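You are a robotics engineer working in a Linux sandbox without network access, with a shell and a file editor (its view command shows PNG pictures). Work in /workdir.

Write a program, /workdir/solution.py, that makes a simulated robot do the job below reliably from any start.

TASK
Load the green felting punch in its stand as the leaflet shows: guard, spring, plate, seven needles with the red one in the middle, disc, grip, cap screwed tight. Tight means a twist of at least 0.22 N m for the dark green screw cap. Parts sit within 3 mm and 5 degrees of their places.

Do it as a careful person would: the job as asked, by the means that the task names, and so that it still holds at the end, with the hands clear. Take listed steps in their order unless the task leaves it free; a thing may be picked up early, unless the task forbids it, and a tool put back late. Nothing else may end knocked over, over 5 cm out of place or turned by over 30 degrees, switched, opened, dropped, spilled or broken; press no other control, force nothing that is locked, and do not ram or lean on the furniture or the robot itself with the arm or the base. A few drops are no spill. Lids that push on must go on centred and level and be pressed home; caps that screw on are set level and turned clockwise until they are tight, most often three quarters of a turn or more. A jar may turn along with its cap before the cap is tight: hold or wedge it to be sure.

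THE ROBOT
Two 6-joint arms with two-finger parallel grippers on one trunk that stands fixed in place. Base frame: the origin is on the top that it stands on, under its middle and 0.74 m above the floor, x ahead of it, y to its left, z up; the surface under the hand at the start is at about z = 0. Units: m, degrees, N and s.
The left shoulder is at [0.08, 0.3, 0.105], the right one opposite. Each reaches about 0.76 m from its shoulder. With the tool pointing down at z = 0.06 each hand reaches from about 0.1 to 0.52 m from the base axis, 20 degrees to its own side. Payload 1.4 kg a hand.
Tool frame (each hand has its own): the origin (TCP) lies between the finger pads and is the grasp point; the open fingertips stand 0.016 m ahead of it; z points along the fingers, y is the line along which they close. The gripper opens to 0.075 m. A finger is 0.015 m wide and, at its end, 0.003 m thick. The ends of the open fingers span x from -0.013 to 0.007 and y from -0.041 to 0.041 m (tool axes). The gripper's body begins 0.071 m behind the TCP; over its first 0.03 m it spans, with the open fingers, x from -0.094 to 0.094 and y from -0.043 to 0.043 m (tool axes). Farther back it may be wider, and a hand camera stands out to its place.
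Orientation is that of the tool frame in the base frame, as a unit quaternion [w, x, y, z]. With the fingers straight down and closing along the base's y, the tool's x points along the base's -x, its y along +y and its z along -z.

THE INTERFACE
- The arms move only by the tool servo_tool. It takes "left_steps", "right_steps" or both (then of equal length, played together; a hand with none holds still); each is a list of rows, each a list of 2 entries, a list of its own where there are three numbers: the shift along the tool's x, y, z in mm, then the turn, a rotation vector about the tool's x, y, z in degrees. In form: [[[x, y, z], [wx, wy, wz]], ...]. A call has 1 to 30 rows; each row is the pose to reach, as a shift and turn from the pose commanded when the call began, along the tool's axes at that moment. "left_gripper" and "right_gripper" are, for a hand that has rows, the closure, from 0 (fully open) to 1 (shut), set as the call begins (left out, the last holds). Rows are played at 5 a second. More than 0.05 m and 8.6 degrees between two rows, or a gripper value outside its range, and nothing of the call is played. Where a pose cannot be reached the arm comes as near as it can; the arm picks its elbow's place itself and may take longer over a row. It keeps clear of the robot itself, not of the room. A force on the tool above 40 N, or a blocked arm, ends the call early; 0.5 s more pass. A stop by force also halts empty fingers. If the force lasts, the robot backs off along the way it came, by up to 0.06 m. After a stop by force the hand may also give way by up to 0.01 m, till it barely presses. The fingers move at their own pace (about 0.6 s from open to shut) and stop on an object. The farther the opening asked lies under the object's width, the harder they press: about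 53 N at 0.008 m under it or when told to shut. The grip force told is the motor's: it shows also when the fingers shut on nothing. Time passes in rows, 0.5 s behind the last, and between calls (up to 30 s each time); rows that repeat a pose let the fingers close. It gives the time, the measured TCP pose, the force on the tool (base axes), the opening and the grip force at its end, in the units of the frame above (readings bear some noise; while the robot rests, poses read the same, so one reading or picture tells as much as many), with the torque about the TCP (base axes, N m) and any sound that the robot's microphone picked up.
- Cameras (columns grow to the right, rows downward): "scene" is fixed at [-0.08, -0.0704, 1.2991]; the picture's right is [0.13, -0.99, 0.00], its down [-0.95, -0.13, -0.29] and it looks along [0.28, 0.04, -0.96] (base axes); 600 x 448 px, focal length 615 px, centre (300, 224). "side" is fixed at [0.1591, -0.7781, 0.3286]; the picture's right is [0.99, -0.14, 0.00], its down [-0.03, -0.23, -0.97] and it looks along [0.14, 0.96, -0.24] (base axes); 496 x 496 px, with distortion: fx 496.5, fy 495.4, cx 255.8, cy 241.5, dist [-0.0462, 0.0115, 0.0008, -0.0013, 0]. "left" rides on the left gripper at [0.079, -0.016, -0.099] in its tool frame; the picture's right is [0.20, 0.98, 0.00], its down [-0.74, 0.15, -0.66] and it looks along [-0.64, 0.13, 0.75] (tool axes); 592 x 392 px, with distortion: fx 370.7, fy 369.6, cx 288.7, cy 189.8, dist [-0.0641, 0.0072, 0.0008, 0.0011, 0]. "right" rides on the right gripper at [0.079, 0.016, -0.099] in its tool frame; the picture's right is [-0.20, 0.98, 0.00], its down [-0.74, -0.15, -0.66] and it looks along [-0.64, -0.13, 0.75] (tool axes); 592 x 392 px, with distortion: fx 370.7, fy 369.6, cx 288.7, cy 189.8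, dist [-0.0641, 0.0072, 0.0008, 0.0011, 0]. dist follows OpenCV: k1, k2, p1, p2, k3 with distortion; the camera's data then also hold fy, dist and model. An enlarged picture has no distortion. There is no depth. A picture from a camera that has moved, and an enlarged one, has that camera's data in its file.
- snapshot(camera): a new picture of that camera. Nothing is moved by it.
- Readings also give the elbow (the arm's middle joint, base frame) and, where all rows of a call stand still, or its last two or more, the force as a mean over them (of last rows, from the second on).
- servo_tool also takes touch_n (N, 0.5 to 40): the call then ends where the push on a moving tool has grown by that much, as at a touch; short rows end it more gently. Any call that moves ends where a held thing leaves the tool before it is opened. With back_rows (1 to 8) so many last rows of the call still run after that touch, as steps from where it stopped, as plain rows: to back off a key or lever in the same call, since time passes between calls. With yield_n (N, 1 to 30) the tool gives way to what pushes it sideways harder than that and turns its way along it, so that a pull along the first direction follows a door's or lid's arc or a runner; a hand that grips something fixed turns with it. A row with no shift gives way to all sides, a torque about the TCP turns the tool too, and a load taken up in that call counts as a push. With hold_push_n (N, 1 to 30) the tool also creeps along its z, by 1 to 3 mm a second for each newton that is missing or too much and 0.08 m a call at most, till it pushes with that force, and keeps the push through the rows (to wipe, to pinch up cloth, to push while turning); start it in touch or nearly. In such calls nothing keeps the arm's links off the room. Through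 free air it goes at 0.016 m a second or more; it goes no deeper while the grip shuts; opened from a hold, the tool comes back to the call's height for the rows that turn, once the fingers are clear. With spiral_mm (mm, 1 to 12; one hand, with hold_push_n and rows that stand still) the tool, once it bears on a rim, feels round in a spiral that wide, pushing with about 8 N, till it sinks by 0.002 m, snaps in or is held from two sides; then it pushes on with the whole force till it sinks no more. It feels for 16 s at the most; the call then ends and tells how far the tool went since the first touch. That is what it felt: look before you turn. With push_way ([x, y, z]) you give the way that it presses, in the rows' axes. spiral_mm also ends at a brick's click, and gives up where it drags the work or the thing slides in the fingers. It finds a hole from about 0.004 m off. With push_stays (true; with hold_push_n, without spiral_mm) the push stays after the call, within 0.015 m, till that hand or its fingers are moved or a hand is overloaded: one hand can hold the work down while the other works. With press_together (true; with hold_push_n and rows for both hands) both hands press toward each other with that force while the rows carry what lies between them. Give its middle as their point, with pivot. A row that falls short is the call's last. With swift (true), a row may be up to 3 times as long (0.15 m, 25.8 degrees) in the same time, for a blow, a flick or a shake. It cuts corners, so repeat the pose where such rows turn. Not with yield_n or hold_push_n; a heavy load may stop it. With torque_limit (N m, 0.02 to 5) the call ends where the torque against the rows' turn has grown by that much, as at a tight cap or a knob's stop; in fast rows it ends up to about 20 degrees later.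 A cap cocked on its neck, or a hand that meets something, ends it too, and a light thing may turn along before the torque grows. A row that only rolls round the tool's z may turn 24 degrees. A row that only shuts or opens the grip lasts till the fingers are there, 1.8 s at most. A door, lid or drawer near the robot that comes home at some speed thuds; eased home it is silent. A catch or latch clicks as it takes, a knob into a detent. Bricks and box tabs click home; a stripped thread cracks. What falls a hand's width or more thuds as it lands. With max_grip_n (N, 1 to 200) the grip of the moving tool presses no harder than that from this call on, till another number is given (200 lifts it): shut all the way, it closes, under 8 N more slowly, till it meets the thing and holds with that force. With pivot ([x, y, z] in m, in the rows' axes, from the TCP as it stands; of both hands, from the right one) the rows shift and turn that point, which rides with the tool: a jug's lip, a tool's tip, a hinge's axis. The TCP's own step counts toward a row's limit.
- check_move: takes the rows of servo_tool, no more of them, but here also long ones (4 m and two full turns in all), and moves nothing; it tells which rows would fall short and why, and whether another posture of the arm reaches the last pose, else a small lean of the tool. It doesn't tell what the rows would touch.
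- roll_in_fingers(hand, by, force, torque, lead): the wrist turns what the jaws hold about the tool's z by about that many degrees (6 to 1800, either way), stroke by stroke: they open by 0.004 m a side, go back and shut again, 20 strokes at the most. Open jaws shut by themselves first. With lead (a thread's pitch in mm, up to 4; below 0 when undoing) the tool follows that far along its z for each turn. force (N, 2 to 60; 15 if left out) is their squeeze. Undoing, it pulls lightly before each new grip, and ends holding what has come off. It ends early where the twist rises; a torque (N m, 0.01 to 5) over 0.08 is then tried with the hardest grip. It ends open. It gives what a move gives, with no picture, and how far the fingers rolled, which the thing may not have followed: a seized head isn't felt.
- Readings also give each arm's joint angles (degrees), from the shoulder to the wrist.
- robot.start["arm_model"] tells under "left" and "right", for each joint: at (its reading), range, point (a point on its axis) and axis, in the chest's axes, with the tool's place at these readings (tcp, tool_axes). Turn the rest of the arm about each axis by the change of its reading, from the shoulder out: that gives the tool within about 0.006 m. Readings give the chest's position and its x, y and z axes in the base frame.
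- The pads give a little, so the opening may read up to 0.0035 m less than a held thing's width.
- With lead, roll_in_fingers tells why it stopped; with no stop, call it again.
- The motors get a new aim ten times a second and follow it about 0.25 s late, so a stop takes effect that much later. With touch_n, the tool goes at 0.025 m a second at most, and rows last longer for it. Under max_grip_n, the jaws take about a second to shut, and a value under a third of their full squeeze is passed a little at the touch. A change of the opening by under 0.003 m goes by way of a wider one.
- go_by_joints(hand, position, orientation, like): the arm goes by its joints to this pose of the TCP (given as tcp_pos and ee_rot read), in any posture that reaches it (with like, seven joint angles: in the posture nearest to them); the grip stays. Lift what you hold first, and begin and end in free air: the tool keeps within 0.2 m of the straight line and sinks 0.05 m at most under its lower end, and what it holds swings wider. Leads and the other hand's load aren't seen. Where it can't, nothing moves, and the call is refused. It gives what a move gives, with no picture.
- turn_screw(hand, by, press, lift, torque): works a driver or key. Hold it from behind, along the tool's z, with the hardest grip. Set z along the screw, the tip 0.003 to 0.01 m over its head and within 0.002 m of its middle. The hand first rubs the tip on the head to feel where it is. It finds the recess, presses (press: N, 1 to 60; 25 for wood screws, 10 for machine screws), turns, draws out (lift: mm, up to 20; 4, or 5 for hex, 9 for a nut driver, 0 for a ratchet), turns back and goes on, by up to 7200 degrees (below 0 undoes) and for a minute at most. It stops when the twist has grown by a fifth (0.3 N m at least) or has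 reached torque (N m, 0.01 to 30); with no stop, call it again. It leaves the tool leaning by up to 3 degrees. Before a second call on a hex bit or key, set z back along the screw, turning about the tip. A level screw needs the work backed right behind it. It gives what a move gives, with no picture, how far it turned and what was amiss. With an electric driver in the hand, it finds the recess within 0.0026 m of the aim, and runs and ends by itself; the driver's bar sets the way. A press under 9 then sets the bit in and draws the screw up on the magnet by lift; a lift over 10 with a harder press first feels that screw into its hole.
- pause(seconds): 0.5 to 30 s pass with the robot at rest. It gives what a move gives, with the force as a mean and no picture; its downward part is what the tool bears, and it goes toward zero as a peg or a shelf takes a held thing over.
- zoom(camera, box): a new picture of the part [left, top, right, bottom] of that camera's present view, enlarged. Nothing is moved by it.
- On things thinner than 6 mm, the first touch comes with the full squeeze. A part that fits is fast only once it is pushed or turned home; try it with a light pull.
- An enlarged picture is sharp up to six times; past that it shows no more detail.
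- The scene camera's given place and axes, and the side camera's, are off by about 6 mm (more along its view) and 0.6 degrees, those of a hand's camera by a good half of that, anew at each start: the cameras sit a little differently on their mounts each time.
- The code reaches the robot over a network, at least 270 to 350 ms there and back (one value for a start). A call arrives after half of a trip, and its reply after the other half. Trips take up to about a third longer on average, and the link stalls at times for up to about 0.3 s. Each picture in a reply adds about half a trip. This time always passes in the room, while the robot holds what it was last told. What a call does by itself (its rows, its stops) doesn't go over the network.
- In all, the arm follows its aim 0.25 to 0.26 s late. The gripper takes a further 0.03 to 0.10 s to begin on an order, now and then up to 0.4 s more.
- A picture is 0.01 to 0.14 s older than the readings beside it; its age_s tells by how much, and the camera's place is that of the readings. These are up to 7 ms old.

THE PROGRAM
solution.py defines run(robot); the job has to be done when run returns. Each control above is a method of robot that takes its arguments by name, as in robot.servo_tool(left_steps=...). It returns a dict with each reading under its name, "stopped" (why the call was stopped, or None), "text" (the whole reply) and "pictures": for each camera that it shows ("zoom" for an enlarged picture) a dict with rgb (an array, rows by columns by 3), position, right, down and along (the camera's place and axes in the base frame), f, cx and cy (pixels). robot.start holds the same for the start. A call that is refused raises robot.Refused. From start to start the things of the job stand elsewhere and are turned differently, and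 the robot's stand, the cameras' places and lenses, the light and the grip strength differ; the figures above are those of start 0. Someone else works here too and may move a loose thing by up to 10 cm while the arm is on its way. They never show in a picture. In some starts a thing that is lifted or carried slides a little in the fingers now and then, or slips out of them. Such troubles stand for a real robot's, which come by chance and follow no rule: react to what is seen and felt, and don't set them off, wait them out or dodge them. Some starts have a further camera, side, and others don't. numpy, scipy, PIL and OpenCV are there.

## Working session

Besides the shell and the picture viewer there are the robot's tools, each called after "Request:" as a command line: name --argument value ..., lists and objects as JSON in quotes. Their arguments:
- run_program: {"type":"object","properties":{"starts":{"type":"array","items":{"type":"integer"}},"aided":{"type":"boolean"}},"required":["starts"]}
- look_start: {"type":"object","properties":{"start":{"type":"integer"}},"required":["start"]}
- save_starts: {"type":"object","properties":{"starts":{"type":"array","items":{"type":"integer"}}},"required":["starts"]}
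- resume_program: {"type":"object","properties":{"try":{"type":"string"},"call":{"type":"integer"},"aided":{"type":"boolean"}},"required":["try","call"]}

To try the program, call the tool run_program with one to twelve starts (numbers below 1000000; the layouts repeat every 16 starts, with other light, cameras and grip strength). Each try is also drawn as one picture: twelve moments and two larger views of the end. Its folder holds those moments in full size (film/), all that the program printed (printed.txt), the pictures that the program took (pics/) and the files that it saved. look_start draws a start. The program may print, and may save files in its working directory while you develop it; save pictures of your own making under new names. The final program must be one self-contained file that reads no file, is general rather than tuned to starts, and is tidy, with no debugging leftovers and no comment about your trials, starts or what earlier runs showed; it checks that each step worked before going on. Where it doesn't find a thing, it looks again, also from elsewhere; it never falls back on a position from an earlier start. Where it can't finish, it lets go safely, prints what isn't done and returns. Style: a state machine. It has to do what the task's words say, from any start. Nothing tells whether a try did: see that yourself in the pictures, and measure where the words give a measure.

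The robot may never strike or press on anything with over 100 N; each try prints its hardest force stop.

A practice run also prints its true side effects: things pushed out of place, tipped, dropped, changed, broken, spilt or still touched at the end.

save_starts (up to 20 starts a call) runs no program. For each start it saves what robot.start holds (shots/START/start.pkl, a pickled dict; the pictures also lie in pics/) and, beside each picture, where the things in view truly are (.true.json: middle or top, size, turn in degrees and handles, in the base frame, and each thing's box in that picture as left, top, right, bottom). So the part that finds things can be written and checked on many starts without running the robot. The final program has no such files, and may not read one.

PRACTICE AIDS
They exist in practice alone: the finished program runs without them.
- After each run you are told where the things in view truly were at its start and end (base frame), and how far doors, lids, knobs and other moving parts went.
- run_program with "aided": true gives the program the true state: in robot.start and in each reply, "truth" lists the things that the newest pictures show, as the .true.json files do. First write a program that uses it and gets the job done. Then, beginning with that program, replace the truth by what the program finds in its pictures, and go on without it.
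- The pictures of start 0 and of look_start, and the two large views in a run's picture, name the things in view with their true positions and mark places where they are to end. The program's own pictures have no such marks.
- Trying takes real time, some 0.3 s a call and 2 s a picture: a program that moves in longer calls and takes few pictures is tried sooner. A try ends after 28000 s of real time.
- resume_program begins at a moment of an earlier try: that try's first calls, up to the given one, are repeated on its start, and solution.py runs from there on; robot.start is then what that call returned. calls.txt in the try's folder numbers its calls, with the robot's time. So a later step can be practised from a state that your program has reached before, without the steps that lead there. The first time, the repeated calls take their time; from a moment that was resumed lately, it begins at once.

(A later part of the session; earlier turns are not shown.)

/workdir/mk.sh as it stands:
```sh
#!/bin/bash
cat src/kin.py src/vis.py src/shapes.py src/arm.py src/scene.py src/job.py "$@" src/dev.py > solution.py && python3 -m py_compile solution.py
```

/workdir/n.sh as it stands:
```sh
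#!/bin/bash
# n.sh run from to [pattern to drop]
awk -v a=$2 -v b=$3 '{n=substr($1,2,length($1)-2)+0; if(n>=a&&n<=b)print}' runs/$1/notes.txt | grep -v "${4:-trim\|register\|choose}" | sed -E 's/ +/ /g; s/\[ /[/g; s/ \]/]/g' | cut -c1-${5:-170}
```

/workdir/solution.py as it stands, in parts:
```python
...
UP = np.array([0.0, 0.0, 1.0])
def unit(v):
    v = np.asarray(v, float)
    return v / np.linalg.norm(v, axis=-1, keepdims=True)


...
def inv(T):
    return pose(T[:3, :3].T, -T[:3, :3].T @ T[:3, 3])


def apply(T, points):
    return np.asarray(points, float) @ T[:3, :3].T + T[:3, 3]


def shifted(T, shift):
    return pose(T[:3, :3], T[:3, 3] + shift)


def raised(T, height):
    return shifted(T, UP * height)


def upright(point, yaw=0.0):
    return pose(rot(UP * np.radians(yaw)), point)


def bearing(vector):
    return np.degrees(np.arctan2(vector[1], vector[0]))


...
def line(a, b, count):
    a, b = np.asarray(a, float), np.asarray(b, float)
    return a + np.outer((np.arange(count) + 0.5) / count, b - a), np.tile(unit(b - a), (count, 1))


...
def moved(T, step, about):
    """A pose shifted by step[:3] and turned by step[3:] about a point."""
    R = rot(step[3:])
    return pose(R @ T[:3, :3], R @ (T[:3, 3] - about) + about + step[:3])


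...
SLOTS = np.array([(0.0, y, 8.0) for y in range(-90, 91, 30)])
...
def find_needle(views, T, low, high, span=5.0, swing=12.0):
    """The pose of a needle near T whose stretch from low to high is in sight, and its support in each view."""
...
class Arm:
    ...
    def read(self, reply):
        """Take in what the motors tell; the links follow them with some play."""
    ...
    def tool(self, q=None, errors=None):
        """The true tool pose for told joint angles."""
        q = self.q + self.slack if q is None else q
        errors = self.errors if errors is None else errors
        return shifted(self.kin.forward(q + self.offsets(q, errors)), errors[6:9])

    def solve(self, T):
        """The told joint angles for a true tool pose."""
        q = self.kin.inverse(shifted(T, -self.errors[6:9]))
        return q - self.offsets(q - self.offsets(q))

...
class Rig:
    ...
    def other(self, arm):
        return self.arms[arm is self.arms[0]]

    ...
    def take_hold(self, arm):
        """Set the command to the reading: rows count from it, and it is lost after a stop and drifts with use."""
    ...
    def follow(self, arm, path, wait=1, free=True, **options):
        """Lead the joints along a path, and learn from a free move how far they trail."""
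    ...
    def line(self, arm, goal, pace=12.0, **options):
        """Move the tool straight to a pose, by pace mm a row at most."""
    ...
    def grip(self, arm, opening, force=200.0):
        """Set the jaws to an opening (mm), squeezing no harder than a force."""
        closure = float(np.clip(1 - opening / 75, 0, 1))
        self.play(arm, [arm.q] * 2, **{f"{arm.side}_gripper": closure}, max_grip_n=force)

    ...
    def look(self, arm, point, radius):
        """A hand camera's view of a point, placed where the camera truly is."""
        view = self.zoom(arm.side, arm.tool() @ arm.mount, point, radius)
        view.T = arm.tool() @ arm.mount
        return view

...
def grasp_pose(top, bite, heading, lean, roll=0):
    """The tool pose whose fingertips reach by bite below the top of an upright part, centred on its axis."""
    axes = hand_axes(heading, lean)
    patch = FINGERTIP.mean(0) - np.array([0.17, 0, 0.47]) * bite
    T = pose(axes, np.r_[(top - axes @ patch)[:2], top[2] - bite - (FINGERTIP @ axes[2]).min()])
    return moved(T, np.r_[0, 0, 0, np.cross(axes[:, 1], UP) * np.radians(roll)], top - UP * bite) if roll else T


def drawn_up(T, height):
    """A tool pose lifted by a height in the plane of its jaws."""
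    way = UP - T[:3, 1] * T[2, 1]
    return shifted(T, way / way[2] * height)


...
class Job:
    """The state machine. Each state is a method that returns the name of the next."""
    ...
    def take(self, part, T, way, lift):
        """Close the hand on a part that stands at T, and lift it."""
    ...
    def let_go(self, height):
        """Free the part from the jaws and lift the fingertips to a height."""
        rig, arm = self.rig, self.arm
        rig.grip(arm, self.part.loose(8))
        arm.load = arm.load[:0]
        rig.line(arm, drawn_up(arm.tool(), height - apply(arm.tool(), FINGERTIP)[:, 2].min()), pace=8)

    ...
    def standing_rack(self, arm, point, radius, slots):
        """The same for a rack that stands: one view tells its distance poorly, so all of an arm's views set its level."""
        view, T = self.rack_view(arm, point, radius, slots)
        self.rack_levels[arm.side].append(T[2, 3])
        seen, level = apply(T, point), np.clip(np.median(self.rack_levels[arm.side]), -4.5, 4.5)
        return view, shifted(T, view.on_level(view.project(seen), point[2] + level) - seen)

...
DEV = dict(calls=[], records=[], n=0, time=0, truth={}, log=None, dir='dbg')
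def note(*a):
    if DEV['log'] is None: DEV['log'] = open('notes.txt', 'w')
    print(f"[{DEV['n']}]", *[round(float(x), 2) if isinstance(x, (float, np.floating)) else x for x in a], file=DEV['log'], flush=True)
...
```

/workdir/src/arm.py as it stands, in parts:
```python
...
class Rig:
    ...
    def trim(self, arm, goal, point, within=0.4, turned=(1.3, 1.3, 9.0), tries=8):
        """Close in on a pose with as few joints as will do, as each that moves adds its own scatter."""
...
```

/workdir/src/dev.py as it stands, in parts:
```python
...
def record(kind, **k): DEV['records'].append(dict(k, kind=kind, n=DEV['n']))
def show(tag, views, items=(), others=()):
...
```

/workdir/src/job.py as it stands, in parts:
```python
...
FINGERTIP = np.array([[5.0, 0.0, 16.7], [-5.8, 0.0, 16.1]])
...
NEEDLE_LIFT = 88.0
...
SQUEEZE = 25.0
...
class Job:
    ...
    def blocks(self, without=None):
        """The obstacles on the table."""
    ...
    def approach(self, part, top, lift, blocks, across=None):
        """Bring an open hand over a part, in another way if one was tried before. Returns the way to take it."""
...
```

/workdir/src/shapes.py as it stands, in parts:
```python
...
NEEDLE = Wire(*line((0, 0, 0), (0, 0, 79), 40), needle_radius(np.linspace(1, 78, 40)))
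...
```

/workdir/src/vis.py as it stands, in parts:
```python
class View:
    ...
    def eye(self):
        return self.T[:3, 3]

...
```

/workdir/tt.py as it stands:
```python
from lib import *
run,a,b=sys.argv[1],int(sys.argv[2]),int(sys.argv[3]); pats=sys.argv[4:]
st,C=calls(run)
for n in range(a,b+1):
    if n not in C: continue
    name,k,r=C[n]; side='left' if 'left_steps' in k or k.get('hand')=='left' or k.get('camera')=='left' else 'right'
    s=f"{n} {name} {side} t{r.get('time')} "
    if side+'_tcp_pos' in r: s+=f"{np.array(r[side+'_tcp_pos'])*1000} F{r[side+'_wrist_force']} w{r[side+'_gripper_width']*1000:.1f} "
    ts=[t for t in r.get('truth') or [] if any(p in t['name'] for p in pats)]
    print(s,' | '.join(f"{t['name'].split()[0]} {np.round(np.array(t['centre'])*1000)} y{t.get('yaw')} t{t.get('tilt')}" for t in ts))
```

View /workdir/v/m.png

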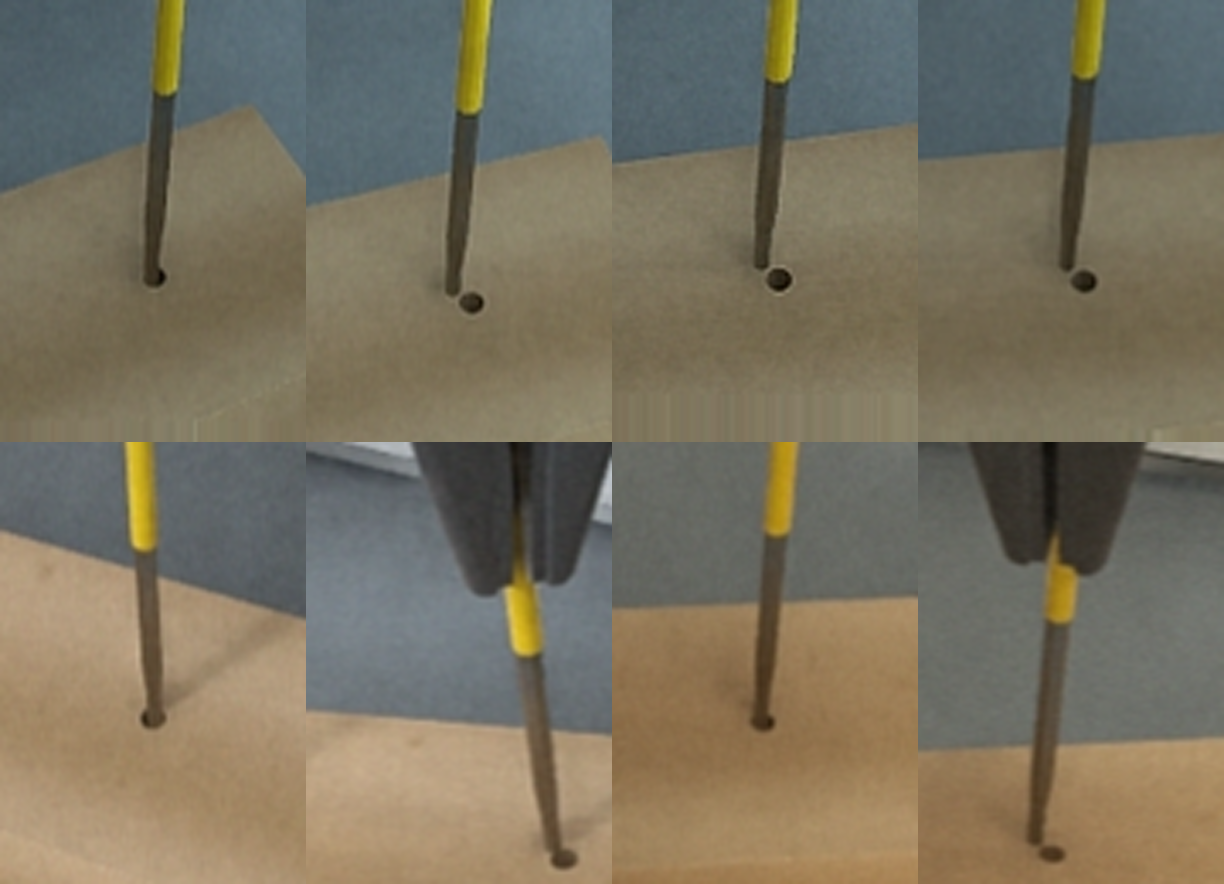

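```bash
cd /workdir && ls runs/019_start35/state | sort -n | tr '\n' ' '; cat > exp/unjam.py <<'E'

def _rk():
    tr=DEV['last'].get('truth') or []; r=[t for t in tr if 'rack' in t['name']]
    return np.r_[np.array(r[0]['centre'])*1000,r[0]['yaw'],r[0]['tilt']] if r else np.zeros(5)
def _nd():
    tr=[t for t in DEV['last'].get('truth') or [] if 'topped' in t['name']]
    t=min(tr,key=lambda t:t['centre'][1]); return t['yaw'],t['tilt'],t['foot_top_z']
def _draw(self):
    rig=self.rig; arm=self.arm=rig.arms[0]; other=rig.arms[1]; part=self.part
    r=rig.robot.pause(seconds=.5)
    for a in rig.arms: a.read(r); rig.take_hold(a)
    for w in (5,4,3.5,3,2.5,2.2,2,1.8,1.6,1.5,1.4,1.3):
        rig.grip(other,10); rig.grip(other,w); note('air',w,other.opening,DEV['last']['right_grasp_force'])
    for w in (3,1.8,0):
        rig.grip(other,10); t=DEV['time']; rig.grip(other,w,4); note('air slow',w,other.opening,DEV['last']['right_grasp_force'],DEV['time']-t)
    hole=np.r_[SLOTS[0][:2],46]; rig.look(arm,apply(self.places['rack'],hole),55)
    base=self.places['rack']; r00=np.array([335.,130,23,-92,0])
    def grab(tag):
        d=_rk()-r00; self.places['rack']=upright(base[:3,3]+d[:3]*[1,1,0],bearing(base[:2,0])+d[3])
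        way=(-40,20,0); rig.grip(arm,14); rig.line(arm,drawn_up(grasp_pose(apply(self.places['rack'],SLOTS[0]+UP*79),12,*way),32))
        view,rack=self.standing_rack(arm,hole,55,self.needles)
        T,_=find_needle([view], rack @ upright(SLOTS[0]), 40, 75, span=3, swing=5)
        note('BEFORE',tag,apply(inv(rack)@T,[0,0,38])-hole,_rk(),_nd())
        self.take(part, upright(apply(T, [0, 0, 45]) - UP * 45), way, 0.01); return rack
    def trial(tag,wait=0,twist=0):
        T0=arm.tool(); r0=_rk(); rig.line(arm,raised(T0,12),pace=4); note(tag,'lift',_rk()-r0,_nd(),arm.force)
        if wait: rig.robot.pause(seconds=wait); note(tag,'waited',_rk()-r0,_nd())
        if twist:
            T=arm.tool(); c=(T@self.held)[:3,3]
            rig.follow(arm,[arm.solve(raised(moved(T,np.r_[0,0,0,0,0,np.radians(twist*np.sin(a))],c),5)) for a in np.linspace(0,6*np.pi,29)],free=False); note(tag,'twisted',_rk()-r0,_nd())
        rig.line(arm,T0,pace=4,free=False); self.let_go(107)
    grab('A'); trial('A',wait=25)
    grab('C'); trial('C',twist=12)
    rack=grab('B'); T0=arm.tool(); d=rack[:3,:3]@unit([-1,-1,0]); rig.follow(arm,[arm.solve(shifted(T0,d*12))],free=False); note('B moved',_rk(),_nd(),arm.force); trial('B')
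    rack=grab('D'); T0=arm.tool(); rig.line(arm,raised(T0,-25),pace=4,free=False); note('D pressed',_rk(),_nd(),arm.force)
    rig.follow(arm,[arm.solve(shifted(T0,d*k-UP*25)) for k in range(2,17,2)],free=False); note('D moved',_rk(),_nd(),arm.force,(arm.tool()-T0)[:3,3]); rig.grip(arm,0); trial('D')
    grab('end'); trial('end')
Job.draw=_draw; Job.recover=lambda s:None
E
./mk.sh exp/unjam.py; echo "RESUME=('019_start35',77)" >> solution.py; grep "grasp plan" runs/019_start35/notes.txt | head -1; python3 tt.py 019_start35 83 83 rack
```

```text
0.pkl 8.pkl 23.pkl 69.pkl 77.pkl 129.pkl 146.pkl 163.pkl 179.pkl 195.pkl 211.pkl 220.pkl [77] grasp plan red needle 2.38 left (-40, 25, 0)
83 zoom left tNone  beech [333. 130.  23.] y-92.0 t0
```

Request:
resume_program --try "019_start35" --call 96 --aided true

```text
start 35: the program ran to its end; ended at 327 s after 99 calls; force stops 0; side effects: none; picture: runs/020_start35/film.png
truly, at the start (base frame, m): clear guard tube middle [0.194, 0.193, 0.018], turned -83.0 degrees; guard spring middle [0.188, 0.114, 0.012], turned -128.0 degrees; white needle plate middle [0.253, 0.206, 0.013], turned -9.0 degrees; yellow topped needle middle [0.338, 0.22, 0.047], turned -2.0 degrees; yellow topped needle middle [0.337, 0.19, 0.047], turned -2.0 degrees; yellow topped needle middle [0.335, 0.13, 0.047], turned -2.0 degrees; black pressure disc middle [0.259, -0.19, 0.007], turned 130.0 degrees; orange grip ring middle [0.119, -0.12, 0.01], turned -69.0 degrees; dark green screw cap middle [0.197, 0.014, 0.022], turned 94.0 degrees; beech needle rack middle [0.333, 0.13, 0.023], turned -92.0 degrees; punch leaflet middle [0.512, 0.112, 0.133], turned -86.0 degrees; folded teal t-shirt middle [0.293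, -0.424, 0.03], turned -89.0 degrees; folded teal t-shirt middle [0.299, -0.419, 0.01], turned -91.0 degrees; mended teal t-shirt middle [0.549, -0.417, 0.033], its own corners (two of the hem, then the upper outer ends) [[0.451, -0.443, 0.002], [0.542, -0.455, 0.002], [0.622, -0.484, 0.003], [0.508, -0.348, 0.003]], the middle of its top edge [0.651, -0.383, 0.009], 22% lying open; green punch barrel middle [0.265, -0.08, 0.07], turned -90.0 degrees
truly, at the end (base frame, m): clear guard tube middle [0.194, 0.193, 0.018], turned -83.0 degrees; guard spring middle [0.188, 0.114, 0.012], turned -128.0 degrees; white needle plate middle [0.253, 0.206, 0.013], turned -9.0 degrees; red topped needle middle [0.331, 0.093, 0.047], turned -23.0 degrees; yellow topped needle middle [0.318, 0.066, 0.048], turned -23.0 degrees; yellow topped needle middle [0.308, 0.038, 0.048], turned -39.0 degrees; yellow topped needle middle [0.378, 0.203, 0.047], turned -23.0 degrees; yellow topped needle middle [0.365, 0.176, 0.048], turned -24.0 degrees; yellow topped needle middle [0.341, 0.121, 0.048], turned -23.0 degrees; black pressure disc middle [0.259, -0.19, 0.007], turned 130.0 degrees; orange grip ring middle [0.119, -0.12, 0.01], turned -69.0 degrees; dark green screw cap middle [0.197, 0.014, 0.022], turned 94.0 degrees; beech needle rack middle [0.34, 0.121, 0.023], turned -113.0 degrees; green punch barrel middle [0.265, -0.08, 0.07], turned -90.0 degrees; punch leaflet middle [0.513, 0.112, 0.133], turned -86.0 degrees; folded teal t-shirt middle [0.293, -0.424, 0.03], turned -89.0 degrees
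Not done: red needle, needle 1, needle 2, needle 3, needle 4, needle 5, needle 6, disc, grip, cap, tightening the cap
```

```bash
cd /workdir && ./n.sh 020_start35 0 999 "trim\|at grasp\| rack "
```

```text
[77] STATE draw red needle t 0
[82] air 5 5.8 0.0
[84] air 4 3.5 0.0
[86] air 3.5 4.3 0.1
[88] air 3 2.6 0.2
[90] air 2.5 2.9 0.0
[92] air 2.2 1.7 0.1
[94] air 2 2.9 0.0
[96] air 1.8 1.7 0.0
[98] air 1.6 0.6 0.1
[100] air 1.5 0.6 0.1
[102] air 1.4 0.0 38.9
[104] air 1.3 0.0 41.1
[106] air slow 3 2.0 0.0 1.7
[108] air slow 1.8 2.0 0.0 1.6
[110] air slow 0 0.0 30.7 1.7
[114] BEFORE A [0.05 0.11 2.] [339. 132. 23. -99. 0.] (-41.0, 0, [0.008, 0.087])
[117] gripped 0.9
[119] A lift [1. -1. 5. -3. 2.] (-41.0, 2, [0.015, 0.094]) [-0.3 1.5 -6.3]
[120] A waited [8. -5. 7. -7. 2.] (-42.0, 2, [0.019, 0.098])
[126] BEFORE C [-0. -0. 2.25] [347. 130. 23. -105. 0.] (-39.0, 0, [0.008, 0.087])
[131] gripped 0.9
[133] C lift [0. -1. 5. -3. 2.] (-39.0, 2, [0.016, 0.095]) [-0.1 1.6 -6.3]
[135] C twisted [-1. -2. 4. -5. 3.] (-40.0, 2, [0.016, 0.095])
[141] BEFORE B [-0. 0. -2.5] [349. 127. 23. -108. 0.] (-37.0, 0, [0.009, 0.088])
[144] gripped 0.9
[146] B moved [344. 122. 23. -109. 0.] (-39.0, 1, [0.009, 0.088]) [5.3 -3.7 1.2]
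[147] B lift [-2. 0. 8. -2. 1.] (-40.0, 0, [0.017, 0.096]) [-1. 1.3 -5.2]
[153] BEFORE D [0. 0. 2.5] [343. 122. 23. -111. 0.] (-39.0, 0, [0.009, 0.088])
[157] gripped 0.9
[159] D pressed [343. 122. 23. -111. 0.] (-39.0, 0, [0.009, 0.088]) [-2. 2.5 16.8]
[160] D moved [344. 121. 23. -111. 0.] (-39.0, 0, [0.008, 0.087]) [4.8 1.2 11.5] [-1.63 -2.92 -1.55]
[162] D lift [-2. 1. 8. -1. 1.] (-40.0, 1, [0.016, 0.095]) [-0.9 1.1 -5.7]
[168] BEFORE end [-0. 0. 2.75] [341. 122. 23. -113. 0.] (-38.0, 0, [0.008, 0.087])
[171] gripped 0.9
[173] end lift [-2. -1. 7. -1. 2.] (-42.0, 2, [0.017, 0.096]) [-1.3 2. -6.8]
[176] real 300.17 cpu 2.12
```

```bash
cd /workdir && cat > exp/draws3.py <<'E'

import os
_S=int(os.getcwd().split('start')[-1]); PINCH=[0,1.5][_S%2]
def _rk():
    tr=DEV['last'].get('truth') or []; r=[t for t in tr if 'rack' in t['name']]
    return np.r_[np.array(r[0]['centre'])*1000,r[0]['yaw'],r[0]['tilt']] if r else np.zeros(5)
def _nd(p):
    tr=[t for t in DEV['last'].get('truth') or [] if 'topped' in t['name']]
    t=min(tr,key=lambda t:np.linalg.norm(np.array(t['centre'][:2])*1000-p[:2])); return t['yaw'],t['tilt'],int(t['foot_top_z'][0]*1000)
def _choose(self):
    if not self.fitted: self.fitted.update(guard=np.eye(4),spring=np.eye(4),plate=upright(UP*80))
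    if self.part.shape is not NEEDLE or self.needles=={}: return None
    return "read_rack" if self.needles is None else "draw"
def _draw(self):
    part, rack = self.part, self.places["rack"]; rig=self.rig
    slot=list(self.needles)[0]; top = apply(rack, SLOTS[slot] + UP * NEEDLE.high); hole=np.r_[SLOTS[slot][:2],46]
    del self.needles[slot]; self.fitted[part.name]=np.eye(4)
    way = self.approach(part, top, NEEDLE_LIFT, self.blocks("rack"), bearing(rack[:2, 0])); arm = self.arm
    view, rack = self.standing_rack(arm, hole, 55, range(7))
    T, (support,) = find_needle([view], rack @ upright(SLOTS[slot]), 40, 75, span=3, swing=5); r0=_rk(); top=apply(T,UP*79); log=[]
    p=r0[:3]+apply(upright([0,0,0],r0[3]+90),SLOTS[slot])
    over=drawn_up(grasp_pose(top,12,*way),17); rig.line(arm,over,pace=6); rig.trim(arm,over,FINGERTIP[0],within=1.5); rig.line(arm,grasp_pose(top,12,*way),pace=4,free=False)
    for k in range(14):
        rig.line(arm,grasp_pose(top+(_rk()-r0)[:3]*[1,1,0]*(k>0),12,way[0]+14*(-1)**k,way[1]),free=False)
        rig.grip(arm,PINCH,force=SQUEEZE); F=DEV['last'][arm.side+'_grasp_force']; log.append((round(arm.opening,1),round(F)))
        record('cycle',nd=_nd(p),rk=_rk(),w=arm.opening,F=F)
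        if k>=9 and F>1.5: break
        rig.grip(arm,14)
    r1=_rk(); T0=arm.tool(); rig.line(arm,shifted(T0,UP*12),pace=4); v=rig.look(arm,top-UP*30,40); r2=_rk(); n2=_nd(p); jam=r2[2]-r1[2]>1.5; show('lifted',[v])
    rig.grip(arm,0,force=SQUEEZE); n3=_nd(p)
    note('DRAW',PINCH,slot,'JAM' if jam else 'free',r1-r0,n2,n3,log)
    rig.line(arm,T0,pace=4,free=False); rig.grip(arm,14); rig.line(arm,drawn_up(arm.tool(),32))
    self.places['rack']=upright(self.places['rack'][:3,3]+(_rk()-r0)[:3]*[1,1,0],bearing(self.places['rack'][:2,0])+(_rk()-r0)[3])
    return 'choose'
Job.choose=_choose; Job.draw=_draw; Job.recover=lambda s:None
E
./mk.sh exp/draws3.py
```

```text
(no output)
```

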